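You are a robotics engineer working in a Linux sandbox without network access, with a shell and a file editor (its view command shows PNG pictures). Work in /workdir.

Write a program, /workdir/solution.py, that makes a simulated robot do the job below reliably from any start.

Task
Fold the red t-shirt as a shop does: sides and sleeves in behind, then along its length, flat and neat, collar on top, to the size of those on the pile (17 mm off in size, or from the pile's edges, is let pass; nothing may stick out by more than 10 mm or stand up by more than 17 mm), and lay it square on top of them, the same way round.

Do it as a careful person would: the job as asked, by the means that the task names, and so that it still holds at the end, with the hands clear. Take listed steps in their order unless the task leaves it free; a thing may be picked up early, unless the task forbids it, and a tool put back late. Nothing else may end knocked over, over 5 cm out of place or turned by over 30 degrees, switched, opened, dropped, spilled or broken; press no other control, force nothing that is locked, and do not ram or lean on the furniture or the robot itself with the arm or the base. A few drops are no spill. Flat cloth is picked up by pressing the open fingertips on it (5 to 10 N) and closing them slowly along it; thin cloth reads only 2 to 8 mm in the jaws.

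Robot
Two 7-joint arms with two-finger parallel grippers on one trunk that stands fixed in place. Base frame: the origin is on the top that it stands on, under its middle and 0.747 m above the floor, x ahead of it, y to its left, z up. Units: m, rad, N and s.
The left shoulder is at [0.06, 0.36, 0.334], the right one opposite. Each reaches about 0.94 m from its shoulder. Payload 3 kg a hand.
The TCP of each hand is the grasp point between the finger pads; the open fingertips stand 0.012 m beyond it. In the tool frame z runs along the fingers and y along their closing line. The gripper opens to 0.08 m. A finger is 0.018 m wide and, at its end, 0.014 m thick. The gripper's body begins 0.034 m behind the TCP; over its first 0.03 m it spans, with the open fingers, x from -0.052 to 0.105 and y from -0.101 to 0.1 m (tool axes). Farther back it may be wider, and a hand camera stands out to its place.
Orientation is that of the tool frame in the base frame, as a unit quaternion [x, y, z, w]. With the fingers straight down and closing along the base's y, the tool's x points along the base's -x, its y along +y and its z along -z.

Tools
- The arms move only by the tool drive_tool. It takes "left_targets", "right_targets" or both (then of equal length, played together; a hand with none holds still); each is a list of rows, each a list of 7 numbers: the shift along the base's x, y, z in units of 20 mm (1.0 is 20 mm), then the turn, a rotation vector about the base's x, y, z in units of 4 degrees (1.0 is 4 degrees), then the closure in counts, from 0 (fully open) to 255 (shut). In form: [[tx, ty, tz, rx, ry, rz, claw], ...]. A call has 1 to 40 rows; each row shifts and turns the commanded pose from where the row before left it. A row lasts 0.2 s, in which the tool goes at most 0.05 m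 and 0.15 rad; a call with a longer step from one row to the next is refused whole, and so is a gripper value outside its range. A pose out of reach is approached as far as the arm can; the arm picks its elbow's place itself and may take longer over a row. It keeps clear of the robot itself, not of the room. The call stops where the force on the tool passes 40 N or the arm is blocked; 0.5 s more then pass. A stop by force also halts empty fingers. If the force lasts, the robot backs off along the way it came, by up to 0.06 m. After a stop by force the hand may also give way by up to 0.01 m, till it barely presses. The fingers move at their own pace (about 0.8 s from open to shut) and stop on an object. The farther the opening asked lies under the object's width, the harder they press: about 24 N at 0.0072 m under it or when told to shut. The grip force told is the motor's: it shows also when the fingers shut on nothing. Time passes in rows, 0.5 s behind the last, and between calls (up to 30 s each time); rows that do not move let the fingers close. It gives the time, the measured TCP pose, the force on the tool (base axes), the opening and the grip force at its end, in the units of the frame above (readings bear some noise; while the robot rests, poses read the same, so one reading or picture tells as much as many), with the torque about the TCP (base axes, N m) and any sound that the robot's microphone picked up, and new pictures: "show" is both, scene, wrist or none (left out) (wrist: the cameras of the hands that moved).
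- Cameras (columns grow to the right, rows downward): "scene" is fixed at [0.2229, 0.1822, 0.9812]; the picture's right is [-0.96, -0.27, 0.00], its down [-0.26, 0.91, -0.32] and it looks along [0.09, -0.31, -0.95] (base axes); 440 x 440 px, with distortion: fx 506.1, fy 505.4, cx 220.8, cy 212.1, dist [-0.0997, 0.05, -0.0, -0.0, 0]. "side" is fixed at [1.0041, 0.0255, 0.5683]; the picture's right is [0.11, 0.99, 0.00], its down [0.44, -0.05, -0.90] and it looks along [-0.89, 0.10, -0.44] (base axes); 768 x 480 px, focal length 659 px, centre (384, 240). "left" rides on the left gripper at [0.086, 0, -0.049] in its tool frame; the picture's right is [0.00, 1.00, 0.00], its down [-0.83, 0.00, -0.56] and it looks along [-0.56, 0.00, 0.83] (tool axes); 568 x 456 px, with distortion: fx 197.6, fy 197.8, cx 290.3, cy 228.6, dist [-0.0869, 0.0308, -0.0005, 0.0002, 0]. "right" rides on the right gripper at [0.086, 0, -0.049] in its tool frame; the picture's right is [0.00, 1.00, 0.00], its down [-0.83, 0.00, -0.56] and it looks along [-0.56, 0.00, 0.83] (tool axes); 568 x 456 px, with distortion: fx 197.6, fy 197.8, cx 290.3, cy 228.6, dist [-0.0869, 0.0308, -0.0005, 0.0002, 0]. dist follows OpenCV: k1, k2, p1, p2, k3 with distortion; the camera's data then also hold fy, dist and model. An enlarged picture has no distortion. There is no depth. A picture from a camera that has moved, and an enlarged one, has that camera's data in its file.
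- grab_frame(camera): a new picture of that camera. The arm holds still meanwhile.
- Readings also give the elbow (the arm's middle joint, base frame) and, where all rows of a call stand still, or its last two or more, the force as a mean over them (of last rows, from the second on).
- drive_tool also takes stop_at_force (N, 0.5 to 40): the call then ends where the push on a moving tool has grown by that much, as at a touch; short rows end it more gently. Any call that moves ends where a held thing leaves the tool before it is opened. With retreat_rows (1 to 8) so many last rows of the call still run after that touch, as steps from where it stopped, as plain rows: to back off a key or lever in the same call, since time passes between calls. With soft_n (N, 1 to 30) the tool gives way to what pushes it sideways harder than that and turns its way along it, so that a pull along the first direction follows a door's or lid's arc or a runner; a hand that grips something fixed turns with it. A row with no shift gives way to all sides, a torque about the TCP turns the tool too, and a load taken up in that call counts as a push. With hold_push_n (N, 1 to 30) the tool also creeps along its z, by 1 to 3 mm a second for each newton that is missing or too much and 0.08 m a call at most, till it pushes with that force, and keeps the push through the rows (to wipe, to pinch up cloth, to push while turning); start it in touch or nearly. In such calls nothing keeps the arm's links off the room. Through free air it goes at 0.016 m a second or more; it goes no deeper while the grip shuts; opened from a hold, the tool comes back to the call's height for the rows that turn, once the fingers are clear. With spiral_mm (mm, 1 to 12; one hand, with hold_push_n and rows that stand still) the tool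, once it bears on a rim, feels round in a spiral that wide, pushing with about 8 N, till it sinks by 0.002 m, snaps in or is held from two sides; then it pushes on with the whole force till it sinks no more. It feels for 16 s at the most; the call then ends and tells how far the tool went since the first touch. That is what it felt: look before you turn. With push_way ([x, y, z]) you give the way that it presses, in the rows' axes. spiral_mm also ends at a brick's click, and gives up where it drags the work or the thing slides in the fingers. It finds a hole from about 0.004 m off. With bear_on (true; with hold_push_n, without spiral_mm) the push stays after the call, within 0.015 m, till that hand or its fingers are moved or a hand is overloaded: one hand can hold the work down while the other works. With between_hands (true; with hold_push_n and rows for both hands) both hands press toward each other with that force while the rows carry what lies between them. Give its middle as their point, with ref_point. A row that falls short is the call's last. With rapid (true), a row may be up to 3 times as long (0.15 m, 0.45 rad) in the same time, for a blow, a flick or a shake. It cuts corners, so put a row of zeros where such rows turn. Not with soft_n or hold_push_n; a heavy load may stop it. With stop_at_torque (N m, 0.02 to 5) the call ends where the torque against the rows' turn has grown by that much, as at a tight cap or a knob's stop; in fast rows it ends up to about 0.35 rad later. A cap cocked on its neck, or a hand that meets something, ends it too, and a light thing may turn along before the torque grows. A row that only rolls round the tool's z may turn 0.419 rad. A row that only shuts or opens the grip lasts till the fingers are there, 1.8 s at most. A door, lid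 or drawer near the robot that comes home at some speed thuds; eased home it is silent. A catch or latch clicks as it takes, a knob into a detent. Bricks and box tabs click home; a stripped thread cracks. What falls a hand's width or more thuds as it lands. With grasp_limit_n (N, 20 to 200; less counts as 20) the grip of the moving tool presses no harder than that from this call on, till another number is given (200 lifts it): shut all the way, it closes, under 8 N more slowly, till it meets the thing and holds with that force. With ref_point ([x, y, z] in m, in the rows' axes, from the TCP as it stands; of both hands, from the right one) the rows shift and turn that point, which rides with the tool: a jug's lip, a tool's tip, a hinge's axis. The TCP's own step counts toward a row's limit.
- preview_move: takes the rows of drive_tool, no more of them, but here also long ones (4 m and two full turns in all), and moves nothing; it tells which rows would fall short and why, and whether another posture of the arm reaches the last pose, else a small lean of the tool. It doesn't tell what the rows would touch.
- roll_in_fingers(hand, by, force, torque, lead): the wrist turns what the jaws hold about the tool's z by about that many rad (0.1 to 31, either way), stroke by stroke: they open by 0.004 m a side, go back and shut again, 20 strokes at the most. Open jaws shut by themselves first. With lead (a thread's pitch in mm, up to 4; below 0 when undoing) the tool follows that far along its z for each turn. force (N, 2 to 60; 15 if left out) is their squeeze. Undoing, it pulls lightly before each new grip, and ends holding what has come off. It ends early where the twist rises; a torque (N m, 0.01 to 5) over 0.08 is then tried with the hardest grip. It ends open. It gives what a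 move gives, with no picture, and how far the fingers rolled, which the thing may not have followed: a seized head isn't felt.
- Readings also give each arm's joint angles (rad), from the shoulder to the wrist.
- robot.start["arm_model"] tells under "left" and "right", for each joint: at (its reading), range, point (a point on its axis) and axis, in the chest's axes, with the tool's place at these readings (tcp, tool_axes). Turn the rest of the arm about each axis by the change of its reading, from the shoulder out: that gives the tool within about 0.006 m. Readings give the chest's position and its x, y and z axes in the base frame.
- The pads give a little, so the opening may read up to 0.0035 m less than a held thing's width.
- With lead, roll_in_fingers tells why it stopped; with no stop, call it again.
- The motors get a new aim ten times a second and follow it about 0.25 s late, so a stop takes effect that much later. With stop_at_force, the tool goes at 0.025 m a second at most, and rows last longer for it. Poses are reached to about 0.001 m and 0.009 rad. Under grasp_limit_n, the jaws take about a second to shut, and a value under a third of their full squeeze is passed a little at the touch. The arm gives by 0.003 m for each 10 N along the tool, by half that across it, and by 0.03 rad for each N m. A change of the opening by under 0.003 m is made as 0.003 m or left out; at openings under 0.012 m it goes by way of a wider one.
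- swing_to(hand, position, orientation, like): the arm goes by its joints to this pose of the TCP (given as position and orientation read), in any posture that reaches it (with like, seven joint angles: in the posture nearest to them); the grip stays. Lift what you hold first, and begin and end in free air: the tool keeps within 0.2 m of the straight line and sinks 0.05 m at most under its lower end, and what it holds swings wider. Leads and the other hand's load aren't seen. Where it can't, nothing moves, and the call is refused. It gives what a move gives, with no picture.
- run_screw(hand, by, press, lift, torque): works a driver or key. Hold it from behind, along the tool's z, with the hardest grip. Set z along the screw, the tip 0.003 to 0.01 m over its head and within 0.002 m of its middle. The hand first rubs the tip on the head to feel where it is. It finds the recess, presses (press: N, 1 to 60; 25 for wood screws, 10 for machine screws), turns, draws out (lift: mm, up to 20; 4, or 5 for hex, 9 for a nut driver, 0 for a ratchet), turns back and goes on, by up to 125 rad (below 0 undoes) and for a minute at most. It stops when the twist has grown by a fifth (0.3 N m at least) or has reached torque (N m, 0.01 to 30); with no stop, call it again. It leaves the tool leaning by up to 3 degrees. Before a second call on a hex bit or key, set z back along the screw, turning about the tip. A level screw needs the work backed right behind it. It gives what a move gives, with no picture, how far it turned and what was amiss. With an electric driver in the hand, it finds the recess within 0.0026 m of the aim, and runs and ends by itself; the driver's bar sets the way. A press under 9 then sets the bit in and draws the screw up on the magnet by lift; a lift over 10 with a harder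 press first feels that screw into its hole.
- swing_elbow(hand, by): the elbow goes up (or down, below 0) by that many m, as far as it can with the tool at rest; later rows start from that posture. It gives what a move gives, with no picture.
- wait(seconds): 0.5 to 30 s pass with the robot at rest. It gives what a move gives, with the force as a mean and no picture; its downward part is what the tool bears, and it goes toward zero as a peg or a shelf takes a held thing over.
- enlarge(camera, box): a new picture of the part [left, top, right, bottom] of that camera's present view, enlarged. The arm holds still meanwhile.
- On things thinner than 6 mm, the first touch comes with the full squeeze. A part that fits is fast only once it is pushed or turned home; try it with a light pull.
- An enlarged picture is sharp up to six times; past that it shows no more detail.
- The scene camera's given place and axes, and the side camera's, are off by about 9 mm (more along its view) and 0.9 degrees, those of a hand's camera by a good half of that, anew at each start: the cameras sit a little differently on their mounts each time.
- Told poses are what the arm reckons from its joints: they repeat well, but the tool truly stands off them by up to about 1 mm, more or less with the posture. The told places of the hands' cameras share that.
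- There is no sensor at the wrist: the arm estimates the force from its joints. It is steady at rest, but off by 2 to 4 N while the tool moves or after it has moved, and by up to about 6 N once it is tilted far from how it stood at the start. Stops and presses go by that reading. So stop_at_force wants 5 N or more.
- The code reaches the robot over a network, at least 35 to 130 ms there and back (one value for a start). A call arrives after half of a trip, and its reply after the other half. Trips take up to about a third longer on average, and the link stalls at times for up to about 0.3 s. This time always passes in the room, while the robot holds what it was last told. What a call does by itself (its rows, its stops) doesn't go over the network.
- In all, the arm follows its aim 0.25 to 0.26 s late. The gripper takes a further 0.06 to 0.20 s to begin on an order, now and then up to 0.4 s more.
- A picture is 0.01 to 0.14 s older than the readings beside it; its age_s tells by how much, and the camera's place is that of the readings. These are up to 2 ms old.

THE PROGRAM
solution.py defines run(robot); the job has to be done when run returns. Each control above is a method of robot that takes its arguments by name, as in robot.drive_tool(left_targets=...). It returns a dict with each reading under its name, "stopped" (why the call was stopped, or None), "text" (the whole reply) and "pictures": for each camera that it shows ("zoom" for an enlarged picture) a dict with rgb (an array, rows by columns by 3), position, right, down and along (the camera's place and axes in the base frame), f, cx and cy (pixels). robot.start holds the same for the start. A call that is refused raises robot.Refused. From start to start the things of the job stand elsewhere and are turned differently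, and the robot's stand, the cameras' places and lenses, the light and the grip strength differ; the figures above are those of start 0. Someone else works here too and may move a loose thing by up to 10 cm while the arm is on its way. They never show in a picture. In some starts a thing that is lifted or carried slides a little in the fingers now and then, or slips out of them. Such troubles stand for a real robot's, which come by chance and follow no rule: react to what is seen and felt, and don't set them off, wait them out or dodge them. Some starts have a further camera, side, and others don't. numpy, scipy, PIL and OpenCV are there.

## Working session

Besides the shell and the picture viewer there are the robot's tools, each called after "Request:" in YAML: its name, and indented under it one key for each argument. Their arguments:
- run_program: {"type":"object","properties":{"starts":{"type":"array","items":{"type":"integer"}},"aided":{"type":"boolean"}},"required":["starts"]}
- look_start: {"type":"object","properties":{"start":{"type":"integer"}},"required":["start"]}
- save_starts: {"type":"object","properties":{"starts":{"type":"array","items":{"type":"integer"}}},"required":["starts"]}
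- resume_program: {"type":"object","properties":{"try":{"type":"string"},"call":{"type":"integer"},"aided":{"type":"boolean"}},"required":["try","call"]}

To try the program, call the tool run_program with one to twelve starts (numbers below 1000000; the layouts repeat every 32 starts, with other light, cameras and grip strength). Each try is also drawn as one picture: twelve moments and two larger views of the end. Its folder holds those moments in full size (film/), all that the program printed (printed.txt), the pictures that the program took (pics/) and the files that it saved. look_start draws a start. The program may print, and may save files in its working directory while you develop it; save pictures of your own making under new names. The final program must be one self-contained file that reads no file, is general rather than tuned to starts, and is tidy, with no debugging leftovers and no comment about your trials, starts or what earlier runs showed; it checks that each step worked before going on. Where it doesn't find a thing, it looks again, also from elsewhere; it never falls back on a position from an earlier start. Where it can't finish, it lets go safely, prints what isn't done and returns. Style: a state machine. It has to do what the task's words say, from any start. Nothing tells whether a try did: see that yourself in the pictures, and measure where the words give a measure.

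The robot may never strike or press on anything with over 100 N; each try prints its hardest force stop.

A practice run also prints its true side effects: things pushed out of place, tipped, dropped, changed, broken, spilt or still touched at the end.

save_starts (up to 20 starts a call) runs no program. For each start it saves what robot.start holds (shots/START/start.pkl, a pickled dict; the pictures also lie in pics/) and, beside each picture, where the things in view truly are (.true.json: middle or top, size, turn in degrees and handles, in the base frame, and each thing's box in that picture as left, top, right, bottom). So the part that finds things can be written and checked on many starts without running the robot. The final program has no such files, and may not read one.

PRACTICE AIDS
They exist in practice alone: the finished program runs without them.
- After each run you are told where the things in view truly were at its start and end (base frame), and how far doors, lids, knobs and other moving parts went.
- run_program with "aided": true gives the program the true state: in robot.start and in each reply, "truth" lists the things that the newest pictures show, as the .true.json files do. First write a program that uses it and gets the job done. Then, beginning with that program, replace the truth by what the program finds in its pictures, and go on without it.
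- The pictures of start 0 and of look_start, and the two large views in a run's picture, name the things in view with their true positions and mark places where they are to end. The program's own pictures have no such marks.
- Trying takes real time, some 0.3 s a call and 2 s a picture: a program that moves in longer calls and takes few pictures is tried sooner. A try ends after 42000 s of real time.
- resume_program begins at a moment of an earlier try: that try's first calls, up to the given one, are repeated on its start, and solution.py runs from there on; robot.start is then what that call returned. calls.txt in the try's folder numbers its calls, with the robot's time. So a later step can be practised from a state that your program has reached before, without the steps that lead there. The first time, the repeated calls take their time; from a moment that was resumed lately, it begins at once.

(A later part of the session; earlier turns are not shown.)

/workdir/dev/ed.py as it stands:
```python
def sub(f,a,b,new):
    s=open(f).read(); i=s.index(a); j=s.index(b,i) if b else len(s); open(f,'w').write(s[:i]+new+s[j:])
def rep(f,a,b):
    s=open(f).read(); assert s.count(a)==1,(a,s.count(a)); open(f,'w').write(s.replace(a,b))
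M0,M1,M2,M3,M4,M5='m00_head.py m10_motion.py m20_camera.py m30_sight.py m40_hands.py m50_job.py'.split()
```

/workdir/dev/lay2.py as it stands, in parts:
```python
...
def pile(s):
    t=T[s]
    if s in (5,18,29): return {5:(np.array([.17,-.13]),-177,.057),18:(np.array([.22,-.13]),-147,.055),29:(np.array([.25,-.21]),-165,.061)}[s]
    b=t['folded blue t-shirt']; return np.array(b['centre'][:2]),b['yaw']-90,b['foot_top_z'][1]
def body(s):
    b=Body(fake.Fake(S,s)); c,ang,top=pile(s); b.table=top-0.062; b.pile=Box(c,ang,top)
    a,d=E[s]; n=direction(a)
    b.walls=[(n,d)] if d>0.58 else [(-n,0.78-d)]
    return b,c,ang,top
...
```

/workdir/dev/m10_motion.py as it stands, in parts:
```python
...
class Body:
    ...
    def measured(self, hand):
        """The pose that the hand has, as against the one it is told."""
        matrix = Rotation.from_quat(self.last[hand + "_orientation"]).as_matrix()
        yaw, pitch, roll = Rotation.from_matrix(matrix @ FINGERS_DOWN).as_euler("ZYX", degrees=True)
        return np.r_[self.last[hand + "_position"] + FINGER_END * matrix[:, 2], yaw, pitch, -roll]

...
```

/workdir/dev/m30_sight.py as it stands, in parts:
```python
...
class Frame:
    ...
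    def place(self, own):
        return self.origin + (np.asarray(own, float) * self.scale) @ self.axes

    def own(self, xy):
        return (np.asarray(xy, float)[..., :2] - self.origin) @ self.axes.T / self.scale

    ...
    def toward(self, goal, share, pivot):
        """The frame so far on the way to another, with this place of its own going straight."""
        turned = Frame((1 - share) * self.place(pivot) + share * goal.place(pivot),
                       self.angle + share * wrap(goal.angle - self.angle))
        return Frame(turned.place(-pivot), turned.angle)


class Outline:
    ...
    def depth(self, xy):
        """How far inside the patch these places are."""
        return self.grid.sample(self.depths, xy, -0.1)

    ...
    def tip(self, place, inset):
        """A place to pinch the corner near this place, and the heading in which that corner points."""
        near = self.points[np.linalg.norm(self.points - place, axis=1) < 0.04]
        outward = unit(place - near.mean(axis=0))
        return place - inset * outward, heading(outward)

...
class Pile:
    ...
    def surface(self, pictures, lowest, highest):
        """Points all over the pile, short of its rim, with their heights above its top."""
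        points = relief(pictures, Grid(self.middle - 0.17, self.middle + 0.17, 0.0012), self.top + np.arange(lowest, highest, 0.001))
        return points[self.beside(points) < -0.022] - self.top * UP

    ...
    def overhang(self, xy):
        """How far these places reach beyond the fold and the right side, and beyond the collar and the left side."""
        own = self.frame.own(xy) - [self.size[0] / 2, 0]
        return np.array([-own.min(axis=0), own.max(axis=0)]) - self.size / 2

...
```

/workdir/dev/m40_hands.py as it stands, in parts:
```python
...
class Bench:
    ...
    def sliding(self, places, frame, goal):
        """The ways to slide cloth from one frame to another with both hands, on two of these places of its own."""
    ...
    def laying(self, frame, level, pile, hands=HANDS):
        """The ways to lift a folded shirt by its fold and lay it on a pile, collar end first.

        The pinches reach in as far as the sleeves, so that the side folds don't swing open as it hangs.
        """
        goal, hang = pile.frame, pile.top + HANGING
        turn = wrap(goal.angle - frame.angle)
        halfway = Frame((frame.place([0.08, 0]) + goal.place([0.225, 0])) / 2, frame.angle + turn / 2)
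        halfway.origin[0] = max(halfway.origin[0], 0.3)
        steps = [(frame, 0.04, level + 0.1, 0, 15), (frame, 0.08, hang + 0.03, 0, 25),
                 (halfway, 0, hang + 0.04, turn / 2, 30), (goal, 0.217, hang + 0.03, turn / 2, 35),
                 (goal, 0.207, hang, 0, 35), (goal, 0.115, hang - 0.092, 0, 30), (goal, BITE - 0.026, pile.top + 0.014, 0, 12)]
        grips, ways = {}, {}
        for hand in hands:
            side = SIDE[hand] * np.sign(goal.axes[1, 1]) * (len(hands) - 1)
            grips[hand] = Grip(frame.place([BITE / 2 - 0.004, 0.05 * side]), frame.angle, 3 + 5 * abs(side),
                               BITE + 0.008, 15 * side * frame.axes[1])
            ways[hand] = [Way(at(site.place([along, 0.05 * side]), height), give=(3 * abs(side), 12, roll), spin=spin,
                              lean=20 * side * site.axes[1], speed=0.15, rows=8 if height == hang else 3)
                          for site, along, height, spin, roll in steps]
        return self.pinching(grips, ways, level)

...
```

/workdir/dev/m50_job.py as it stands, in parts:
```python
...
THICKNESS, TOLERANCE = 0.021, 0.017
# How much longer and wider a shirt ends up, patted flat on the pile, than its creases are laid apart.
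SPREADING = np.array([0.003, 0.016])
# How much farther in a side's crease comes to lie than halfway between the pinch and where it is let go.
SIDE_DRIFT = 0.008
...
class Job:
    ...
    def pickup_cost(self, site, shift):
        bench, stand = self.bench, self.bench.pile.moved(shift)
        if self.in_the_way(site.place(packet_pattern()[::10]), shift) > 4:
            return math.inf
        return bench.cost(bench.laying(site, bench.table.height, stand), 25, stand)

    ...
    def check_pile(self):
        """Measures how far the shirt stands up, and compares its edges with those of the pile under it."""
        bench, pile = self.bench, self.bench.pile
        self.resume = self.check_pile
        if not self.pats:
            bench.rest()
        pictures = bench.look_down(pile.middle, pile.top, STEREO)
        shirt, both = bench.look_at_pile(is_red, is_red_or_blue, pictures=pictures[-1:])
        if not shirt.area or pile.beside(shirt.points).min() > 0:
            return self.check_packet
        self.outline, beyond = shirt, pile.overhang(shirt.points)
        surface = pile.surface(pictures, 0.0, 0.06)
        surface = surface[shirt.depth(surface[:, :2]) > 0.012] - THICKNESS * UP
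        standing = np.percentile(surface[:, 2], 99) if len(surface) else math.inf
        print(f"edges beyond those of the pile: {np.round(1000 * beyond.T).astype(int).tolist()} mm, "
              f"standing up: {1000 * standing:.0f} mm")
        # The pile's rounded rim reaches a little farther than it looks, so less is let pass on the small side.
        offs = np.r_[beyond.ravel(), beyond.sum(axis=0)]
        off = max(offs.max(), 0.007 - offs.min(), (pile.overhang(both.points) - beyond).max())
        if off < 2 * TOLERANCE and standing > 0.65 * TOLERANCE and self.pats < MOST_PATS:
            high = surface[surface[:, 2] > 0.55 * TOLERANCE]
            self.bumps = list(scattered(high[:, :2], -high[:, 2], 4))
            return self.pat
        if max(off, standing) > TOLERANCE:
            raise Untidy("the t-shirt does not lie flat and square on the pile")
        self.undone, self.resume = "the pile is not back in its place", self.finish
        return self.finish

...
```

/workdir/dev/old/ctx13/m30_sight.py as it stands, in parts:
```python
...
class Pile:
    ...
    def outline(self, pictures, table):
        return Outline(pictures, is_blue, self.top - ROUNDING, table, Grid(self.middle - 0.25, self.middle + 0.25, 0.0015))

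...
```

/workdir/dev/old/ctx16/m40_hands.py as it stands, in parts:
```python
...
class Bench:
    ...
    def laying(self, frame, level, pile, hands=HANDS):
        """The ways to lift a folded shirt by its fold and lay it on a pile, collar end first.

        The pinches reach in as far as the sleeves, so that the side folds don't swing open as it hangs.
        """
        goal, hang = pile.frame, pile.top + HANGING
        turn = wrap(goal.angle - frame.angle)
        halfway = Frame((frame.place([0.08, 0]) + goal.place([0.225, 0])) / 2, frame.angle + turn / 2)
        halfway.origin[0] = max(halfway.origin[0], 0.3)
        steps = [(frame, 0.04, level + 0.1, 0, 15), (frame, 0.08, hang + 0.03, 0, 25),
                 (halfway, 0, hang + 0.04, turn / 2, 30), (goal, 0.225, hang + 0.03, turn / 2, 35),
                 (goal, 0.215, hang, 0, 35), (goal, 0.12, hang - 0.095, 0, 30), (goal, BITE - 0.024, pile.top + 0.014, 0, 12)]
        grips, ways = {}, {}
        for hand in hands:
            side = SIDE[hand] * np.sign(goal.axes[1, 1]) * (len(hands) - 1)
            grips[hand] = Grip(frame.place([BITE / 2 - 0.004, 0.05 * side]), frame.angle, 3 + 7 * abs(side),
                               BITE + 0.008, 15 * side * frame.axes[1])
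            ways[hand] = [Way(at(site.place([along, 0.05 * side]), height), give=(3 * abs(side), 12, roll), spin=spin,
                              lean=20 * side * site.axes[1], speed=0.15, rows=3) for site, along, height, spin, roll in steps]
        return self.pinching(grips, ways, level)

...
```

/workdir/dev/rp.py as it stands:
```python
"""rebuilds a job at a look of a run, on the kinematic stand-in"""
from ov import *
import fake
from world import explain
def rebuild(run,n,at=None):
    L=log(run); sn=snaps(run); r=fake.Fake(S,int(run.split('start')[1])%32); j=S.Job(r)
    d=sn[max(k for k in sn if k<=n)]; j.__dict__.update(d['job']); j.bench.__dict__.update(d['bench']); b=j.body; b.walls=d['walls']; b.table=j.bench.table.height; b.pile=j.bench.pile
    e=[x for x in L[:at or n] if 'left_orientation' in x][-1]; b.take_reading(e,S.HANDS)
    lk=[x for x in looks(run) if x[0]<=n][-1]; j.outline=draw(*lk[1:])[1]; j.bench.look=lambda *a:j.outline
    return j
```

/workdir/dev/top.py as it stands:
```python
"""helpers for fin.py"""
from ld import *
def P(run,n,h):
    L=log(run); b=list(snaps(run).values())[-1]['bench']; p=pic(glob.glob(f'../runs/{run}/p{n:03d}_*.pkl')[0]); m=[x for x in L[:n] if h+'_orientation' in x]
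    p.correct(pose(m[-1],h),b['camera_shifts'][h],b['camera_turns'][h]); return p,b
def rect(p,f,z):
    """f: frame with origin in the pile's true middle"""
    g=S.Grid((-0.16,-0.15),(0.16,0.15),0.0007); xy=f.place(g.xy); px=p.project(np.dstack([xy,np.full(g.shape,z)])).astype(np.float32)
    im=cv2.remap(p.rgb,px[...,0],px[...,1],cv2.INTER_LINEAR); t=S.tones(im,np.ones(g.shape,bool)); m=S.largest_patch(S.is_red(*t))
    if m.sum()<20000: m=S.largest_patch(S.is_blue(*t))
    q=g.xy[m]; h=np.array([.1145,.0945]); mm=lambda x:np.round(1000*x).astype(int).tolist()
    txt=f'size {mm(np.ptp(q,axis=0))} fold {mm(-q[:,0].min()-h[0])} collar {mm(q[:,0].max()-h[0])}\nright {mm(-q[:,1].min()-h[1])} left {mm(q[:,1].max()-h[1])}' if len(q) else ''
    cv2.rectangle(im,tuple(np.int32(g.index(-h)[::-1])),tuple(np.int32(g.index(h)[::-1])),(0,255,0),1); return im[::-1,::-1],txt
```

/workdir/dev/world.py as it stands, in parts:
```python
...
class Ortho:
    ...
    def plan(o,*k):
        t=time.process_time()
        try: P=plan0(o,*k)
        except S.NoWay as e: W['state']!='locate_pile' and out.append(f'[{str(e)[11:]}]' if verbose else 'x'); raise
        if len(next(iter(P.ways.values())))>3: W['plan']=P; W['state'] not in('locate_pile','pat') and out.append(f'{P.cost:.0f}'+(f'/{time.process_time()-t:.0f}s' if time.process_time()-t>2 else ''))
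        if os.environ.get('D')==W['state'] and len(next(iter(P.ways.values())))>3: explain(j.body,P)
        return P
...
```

```bash
cd /workdir/dev; cat x_run.py c12.py; cat t29.py; cat t30.py
```

```text
# ---- development harness ----
import base64, zlib, traceback
def _enc(o):
    if isinstance(o,(Table,Pile,Frame)): return ('@',type(o).__name__,_enc(o.__dict__))
    if isinstance(o,dict): return {k:_enc(v) for k,v in o.items()}
    return o
def _dec(o):
    if isinstance(o,tuple) and len(o)==3 and isinstance(o[0],str) and o[0]=='@':
        x=object.__new__(globals()[o[1]]); x.__dict__.update(_dec(o[2])); return x
    if isinstance(o,dict): return {k:_dec(v) for k,v in o.items()}
    return o
class Halt(Exception): pass
def peek(job,h,eye,target,pitch=-35):
    job.bench.go({h:Way(np.array(eye,float),heading(np.array(target[:2])-eye[:2]),pitch,give=EXACT)})
def shoot(job,h,c,r):
    P=job.body.now[h].pose; R=rotation(P); d=dict(job.bench.robot.start['pictures'].get(h) or dict(rgb=np.zeros((456,568,3)),f=197.6,cx=290,cy=228))
    d.update(position=P[:3]+R@[0.086,0,-0.061],right=R@[0,1,0],down=R@[-.83,0,-.56],along=R@[-.56,0,.83])
    job.bench.enlarged(h,Picture(d),np.array(c)+r*np.vstack([np.eye(3),-np.eye(3)]))
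def run(robot):
    r=Spy(robot); job=Job(r); b=job.body; snaps={}; counts={}; r.job=job
    for key,blob in SNAPS.items():
        if len(SNAPS)==1 or abs(key-robot.start['t'])<1e-6:
            d=pickle.loads(zlib.decompress(base64.b64decode(blob))); snaps[0]=d; pickle.dump(snaps,open('snaps.pkl','wb')); d=_dec(d)
            job.__dict__.update(d['job']); job.bench.__dict__.update(d['bench']); b.walls=d['walls']; b.table=job.bench.table.height; b.pile=job.bench.pile
            for h in HANDS: b.now[h].claw=d['claw'][h]
            job.resume=getattr(job,CONF.get('state') or {**dict.fromkeys('smooth lay_by_hem spread draw_out gather turn_round'.split(),'inspect'),**dict.fromkeys('fold_side fold_length'.split(),'check_folds'),**dict.fromkeys('carry fetch_pile'.split(),'check_packet')}.get(d['state'],d['state']))
    def wrapstate(name):
        f=getattr(Job,name)
        def g(self):
            counts[name]=counts.get(name,0)+1
            if self.bench.pile is not None:
                snaps.setdefault(r.moved,_enc(dict(state=name,job={k:v for k,v in self.__dict__.items() if k not in('bench','body','outline','resume')},claw={h:b.now[h].claw for h in HANDS},
                    bench={k:v for k,v in self.bench.__dict__.items() if k not in('robot','body')},walls=b.walls,t=b.last['t'])))
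                pickle.dump(snaps,open('snaps.pkl','wb'))
            T=r.T; note(f'#{r.n} (m{r.moved}) {name} t',b.last['t'],'w',round(time.time()-r.t0),*(['open',T['lies_open'],'top',T['top_z']] if T else []))
            if counts[name]>CONF.get('most',{}).get(name,999) or (b.last['t']-robot.start['t']>CONF.get('seconds',1e9) or time.time()-r.t0>CONF.get('wall',1e9)) and name not in CONF.get('free',()): raise Halt
            return f(self)
        g.__name__=name; setattr(Job,name,g)
    for name in STATES:
        if hasattr(Job,name): wrapstate(name)
    job.resume=getattr(job,job.resume.__name__)
    begin0=Body.begin
    def begin(self,P):
        if len(next(iter(P.ways.values())))>4: note('   plan',P.index,'cost',round(P.cost,1),*[f'{h[0]} {np.round(w[2].tip[:2],3).tolist()}{[round(a) for a in (w[2].yaw,w[2].pitch)]}->{np.round(w[-3].tip,3).tolist()}{[round(a) for a in (w[-3].yaw,w[-3].pitch,w[-3].roll)]}' for h,w in P.ways.items()])
        return begin0(self,P)
    Body.begin=begin
    move0=Body.move
    def move(self,ways,**k):
        if any(w.claw==SHUT for v in ways.values() for w in v): note('   press',*[f"{h[0]} z{self.tip(h)[2]-self.table-tip_rise(self.now[h].pose[4]):.4f} y{job.bench.yielded(h):.4f} F{self.last[h+'_ft_force']}" for h in ways])
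        n=len(next(iter(ways.values())))
        if CONF.get('watch') and getattr(job,'watching',None) and len(ways)==1 and job.watching not in ways and job.bench.holds(*ways) and all(w.give==EXACT for v in ways.values() for w in v):
            for i in range(n):
                s=move0(self,part(ways,i,i+1),**k); c=self.tip(*ways); shoot(job,job.watching,at(c,max(c[2]-0.1,0.08)),0.2)
                if s: return s
            return s
        if CONF.get('film') and n>4 and all(w.give==EXACT for v in ways.values() for w in v):
            for i in range(0,n,CONF['film']):
                s=move0(self,part(ways,i,i+CONF['film']),**k); r.grab_frame(camera='side')
                if s: return s
            return s
        s=move0(self,ways,**k)
        if any(w.claw==SHUT for v in ways.values() for w in v): note('   shut',*[self.opening(h) for h in ways])
        if 'stop_at_force' in k: note('   touch',*[f"{h[0]} {np.round(self.tip(h),4).tolist()} F{self.last[h+'_ft_force']}" for h in ways])
        return s
    Body.move=move
    globals()['print']=lambda *a:(note('PRINT',*a),__import__('builtins').print(*a))
    try: CONF.get('go',Job.run)(job)
    except Halt: note('HALT')
    except Exception: note('CRASH',traceback.format_exc()); raise
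    note('END t',b.last['t'],'w',round(time.time()-r.t0))
STATES='survey gauge align_cameras make_room size_up locate_pile measure_pile inspect gather draw_out turn_round spread lay_by_hem smooth fold_side check_folds slide fold_length check_packet fetch_pile return_pile carry check_pile pat relay nudge search recover give_up finish'.split()
def views(job):
    b=job.body; p=job.bench.pile; h=job.bench.nearest_first(p.middle)[0]; r=job.bench.robot
    note('pile',p.middle,p.frame.angle,p.size,p.top); note(r.T); n=0
    for a in (0,-45*SIDE[h],90*SIDE[h],-80*SIDE[h]):
        try: peek(job,h,at(p.middle+0.27*direction(a),p.top+0.12),p.middle,-38); shoot(job,h,at(p.middle,p.top),0.15); n+=1
        except Trouble as e: pass
        if n>1: break
def go(job):
    try: job.run()
    except Halt: note('HALT')
    if job.outline is not None and job.bench.pile.beside(job.outline.middle)<0.02 or 'back in' in job.undone: job.bench.look_at_pile(is_red); views(job)

def truths(job,tag):
    r=job.bench.robot
    for name in ('blue','yellow','green'):
        t=[t for e in r.log for t in e.get('truth') or [] if name in t['name']][-1]; note(tag,name,t['centre'],t['yaw'],t['tilt'],t['size'],t['foot_top_z'])
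    note(tag,r.T)
def go2(job):
    go(job); note('VIEWS',job.bench.robot.n)
    if 'back in' in job.undone:
        truths(job,'BEFORE'); CONF['wall']=1e9
        try:
            s=job.inspect(); note('next',s.__name__); s(); job.bench.look_at_pile(is_blue); job.bench.look()
        except Trouble as e: note('PRINT redo',e); job.bench.let_go()
        truths(job,'AFTER')
FREE_STATES='locate_pile check_packet fetch_pile carry check_pile pat return_pile finish'.split()
"""every lay on the pile: packet picture, result picture, true hem and neck"""
from ov import *
from top import P
ims=[]; runs=[os.path.basename(d) for a in sys.argv[1:] for d in sorted(glob.glob(f'../runs/{a}*'))]
def view(p,f,z,txt):
    g=S.Grid((-0.03,-0.125),(0.27,0.125),0.001); xy=f.place(g.xy); px=p.project(np.dstack([xy,np.full(g.shape,z)])).astype(np.float32)
    im=cv2.remap(p.rgb,px[...,0],px[...,1],cv2.INTER_LINEAR); cv2.rectangle(im,tuple(np.int32(g.index(np.array([0,-.0915]))[::-1])),tuple(np.int32(g.index(np.array([.221,.0915]))[::-1])),(0,255,0),1); ims.append((im[::-1,::-1],txt))
for run in runs:
    sn=snaps(run); L=log(run); LK=None
    for k in [k for k in sn if sn[k]['state']=='carry']:
        LK=LK or looks(run); n,ps,b,T,grips=[x for x in LK if x[0]<=k+4][-1]; o=draw(ps,b,T,grips)[1]; f=sn[k]['job']['frame']; pile=sn[k]['bench']['pile']
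        k2=min([q for q in sn if q>k and sn[q]['state'] in('recover','finish','return_pile')],default=None)
        if k2 is None or not any(k<q<k2 and sn[q]['state']=='check_pile' for q in sn): continue
        view(min(ps,key=lambda p:S.norm(p.position[:2]-o.middle)),f,o.height+.007,run[4:])
        e=[e for e in L[:k2+3] if e['call']=='enlarge'][-1]; p,_=P(run,e['n'],e['kw']['camera'])
        view(p,pile.frame,pile.top+.011,''); r=S.Outline([p],S.is_red,pile.top+.011,b['table'],S.Grid(pile.middle-.2,pile.middle+.2,.0015)); own=pile.frame.own(r.points); q=f.own(o.points)
        es=[e for e in L[k:k+30] if e['call']=='drive_tool' and any(e['kw'].get(h+'_targets') and e['kw'][h+'_targets'][-1][6]==255 for h in S.HANDS)]
        s=f"{run[:3]} {run[9:]} packet {1000*q[:,0].min():3.0f} {1000*q[:,0].max():.0f} w{1000*np.ptp(q[:,1]):.0f} o{[round(1000*es[0][h+'_opening']) for h in S.HANDS if es[0]['kw'].get(h+'_targets')]} result x {1000*own[:,0].min():3.0f} {1000*own[:,0].max():.0f} L{1000*np.ptp(own[:,0]):.0f} y {1000*own[:,1].min():4.0f} {1000*own[:,1].max():3.0f} W{1000*np.ptp(own[:,1]):.0f}"
        R=[t for e in L[:k2+3] for t in e.get('truth') or [] if 'red' in t['name']]
        if R: R=R[-1]; s+=f" | table hem {(1000*f.own(np.array(T['own_corners'][:2]))[:,0]).round()} pile hem {(1000*pile.frame.own(np.array(R['own_corners'][:2]))[:,0]).round()} neck {1000*pile.frame.own(R['neck'])[0]:.0f} size {R.get('size')} top {1000*(R['top_z']-pile.top):.0f}"
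        print(s)
sheet(ims[-32:],8,195,234)
"""t30.py cols run:n ...: the first look at or after call n"""
from ov import *
ims=[]; LK={}
for a in sys.argv[2:]:
    run,sel=a.split(':'); run=run if 'start' in run else run.replace('_','_start'); LK.setdefault(run,None); LK[run]=LK[run] or looks(run)
    for k in sel.split(','):
        if '-' in k: x,y=map(int,k.split('-')); ls=[l for l in LK[run] if x<=l[0]<=y]
        else: ls=[l for l in LK[run] if l[0]>=int(k)][:1]
        for n,ps,b,T,grips in ls:
            im,o=draw(ps,b,T,grips); ims.append((im,f'{run[9:]} #{n} {np.round(o.middle,2)}'+(f" open {T['lies_open']}" if T else '')))
c=int(sys.argv[1]); w=min(600,1500//c); sheet(ims,c,w,w)
```

```bash
cd /workdir/dev; mkdir -p old/ctx17; cp m*.py old/ctx17/; python3 t29.py 078 2>&1 | cut -c1-220
```

```text
078 321 packet  -3 206 w175 o[11, 11] result x  -8 223 L231 y  -98  91 W189 | table hem [182. 189.] pile hem [172. 171.] neck 209 size None top 33
078 323 packet  -1 207 w176 o[10, 13] result x  -4 234 L237 y  -91  92 W183 | table hem [172. 171.] pile hem [170. 161.] neck 222 size None top 30
078 327 packet   1 195 w177 o[19, 18] result x   3 246 L244 y  -88 104 W192 | table hem [172. 175.] pile hem [162. 162.] neck 235 size None top 32
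078 330 packet   1 192 w175 o[10, 10] result x  -9 227 L236 y  -98  86 W184 | table hem [173. 177.] pile hem [169. 172.] neck 199 size None top 31
078 330 packet  -2 220 w178 o[10, 10] result x   1 240 L240 y -106 106 W211 | table hem [158. 176.] pile hem [153. 170.] neck 226 size None top 32
078 332 packet  -2 215 w164 o[12, 12] result x  -6 234 L241 y  -84  89 W174 | table hem [181. 176.] pile hem [179. 170.] neck 207 size None top 33
078 332 packet  -3 218 w167 o[10, 11] result x  -6 239 L245 y  -93  89 W182 | table hem [174. 170.] pile hem [165. 167.] neck 225 size None top 33
078 336 packet  -3 216 w174 o[18, 20] result x  -7 215 L222 y -103  86 W189 | table hem [187. 184.] pile hem [183. 175.] neck 194 size None top 29
078 340 packet  -3 209 w185 o[11, 10] result x  -1 237 L238 y  -99 108 W207 | table hem [159. 170.] pile hem [149. 165.] neck 232 size None top 30
078 342 packet  -3 200 w174 o[20, 19] result x  -6 231 L238 y  -82  96 W179 | table hem [179. 189.] pile hem [167. 177.] neck 214 size None top 34
078 346 packet  -3 213 w175 o[17, 17] result x  -7 225 L231 y  -91  87 W179 | table hem [173. 169.] pile hem [160. 161.] neck 204 size None top 34
078 349 packet  -2 205 w179 o[9, 10] result x -10 226 L236 y -100  94 W194 | table hem [184. 173.] pile hem [171. 156.] neck 211 size None top 33
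078 350 packet  -2 215 w169 o[9, 11] result x   0 229 L229 y  -94  86 W180 | table hem [183. 173.] pile hem [178. 170.] neck 210 size None top 31
```

View /workdir/v/a.png

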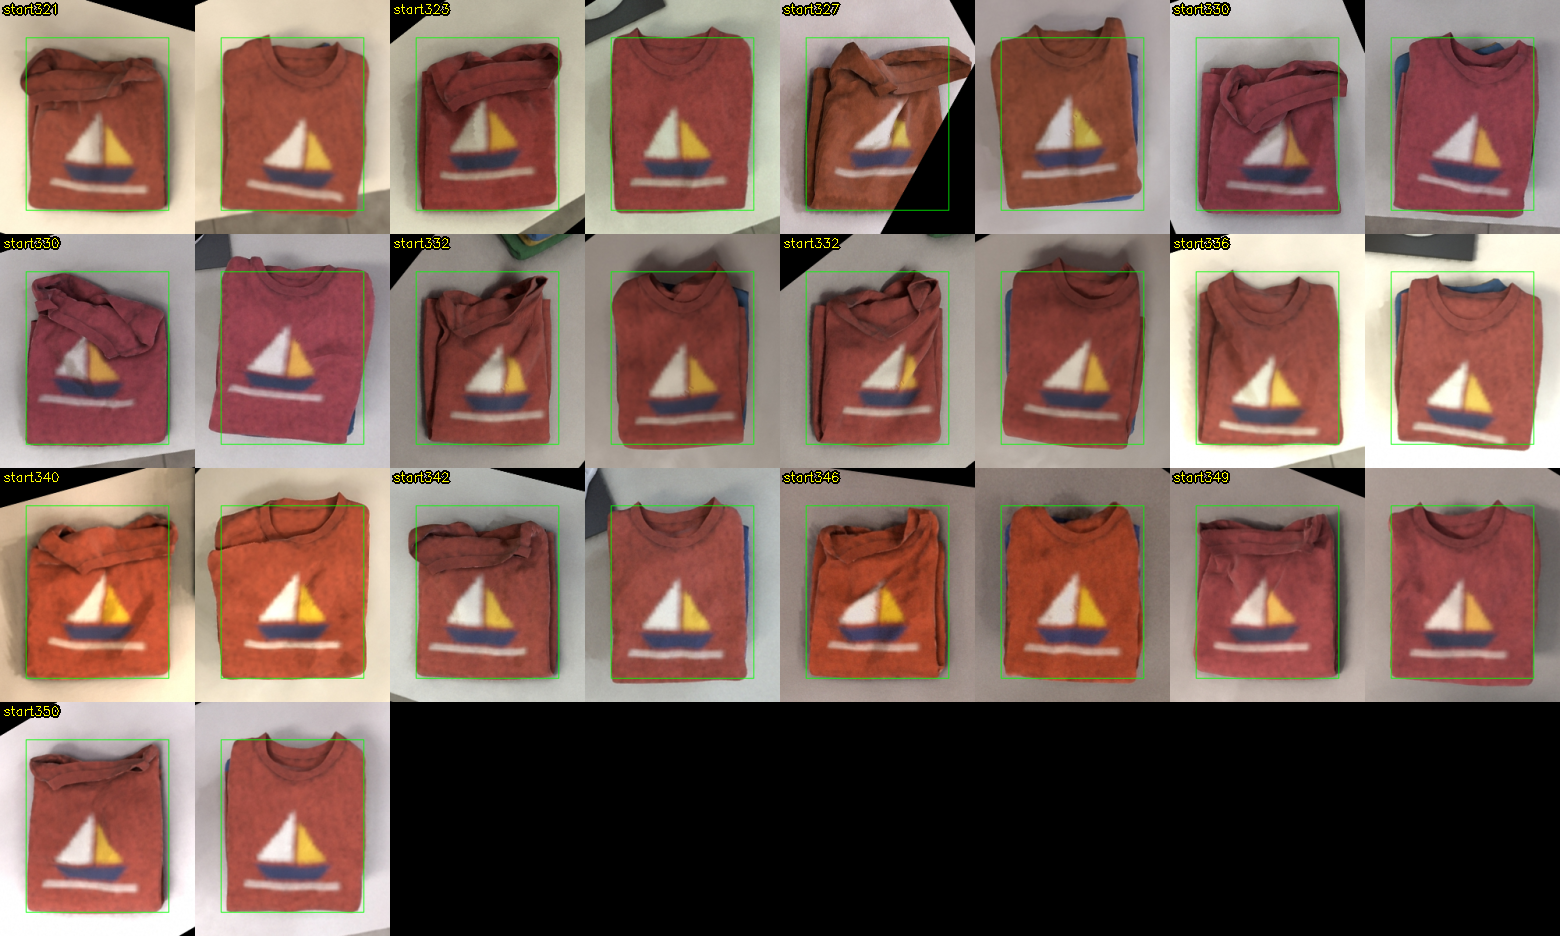

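```bash
cd /workdir/dev; cat > /tmp/w/e1.py <<'E'
from ed import *
rep(M5,"SPREADING = np.array([0.003, 0.016])\n","SPREADING = np.array([0.009, 0.016])\n# How much farther the pile's rounded rim reaches than it looks from above, and how well a length is measured.\nRIM, ACCURACY = np.array([[0.0025, 0.0025], [0.0055, 0.0025]]), 0.0035\n")
sub(M5,"        self.outline, beyond = shirt, pile.overhang(shirt.points)\n","        surface = pile.surface(pictures, 0.0","        self.outline, beyond = shirt, pile.overhang(shirt.points) - RIM\n")
sub(M5,"        # The pile's rounded rim reaches a little","        if off < 2 * TOLERANCE","        off = max(np.abs([*beyond, beyond.sum(axis=0)]).max() + ACCURACY, (pile.overhang(both.points) - RIM - beyond).max())\n")
rep(M4,"BITE - 0.026, pile.top","BITE - 0.024, pile.top")
E
PYTHONPATH=. python3 /tmp/w/e1.py; grep -n "ACCURACY" m50_job.py
cat > /tmp/w/a.py <<'E'
from rp import *
j=rebuild('078_start321',200); b=j.bench
print('frame',j.frame.origin,j.frame.angle,'goal',j.goal.origin,j.goal.angle,'pile',b.pile.middle,b.pile.frame.angle,'shift',j.shift,'far',b.table.far)
print('here',j.pickup_cost(j.frame,j.shift),'there',j.pickup_cost(j.goal,j.shift))
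places=j.frame.own(j.outline.grid.xy[::16,::16].reshape(-1,2)); places=places[(j.outline.depth(j.frame.place(places))>0.025)&(places[:,0]<0.38)]
print(len(places),places.min(0),places.max(0)); m=places.mean(0)
for sh in (1,.6,.35):
    g=j.frame.toward(j.goal,sh,m); o=b.sliding(places,j.frame,g)
    for w in o[::4]: print(sh,{h:(np.round(v[2].tip[:2],2).tolist(),round(v[0].yaw),np.round(v[-4].tip[:2],2).tolist()) for h,v in w.items()})
    for w in o:
        try: print(' ',round(j.body.plan([w]).cost),end='')
        except S.NoWay as e: print(' ',str(e)[11:],end='')
    print()
E
PYTHONPATH=. python3 /tmp/w/a.py 2>&1 | cut -c1-700
```

```text
11:RIM, ACCURACY = np.array([[0.0025, 0.0025], [0.0055, 0.0025]]), 0.0035
608:        off = max(np.abs([*beyond, beyond.sum(axis=0)]).max() + ACCURACY, (pile.overhang(both.points) - RIM - beyond).max())
Traceback (most recent call last):
  File "/tmp/w/a.py", line 1, in <module>
    from rp import *
  File "/workdir/dev/rp.py", line 2, in <module>
    from ov import *
  File "/workdir/dev/ov.py", line 2, in <module>
    from ld import *
  File "/workdir/dev/ld.py", line 2, in <module>
    import glob,types,pickle,cv2,numpy as np,sys,os
ModuleNotFoundError: No module named 'cv2'
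```

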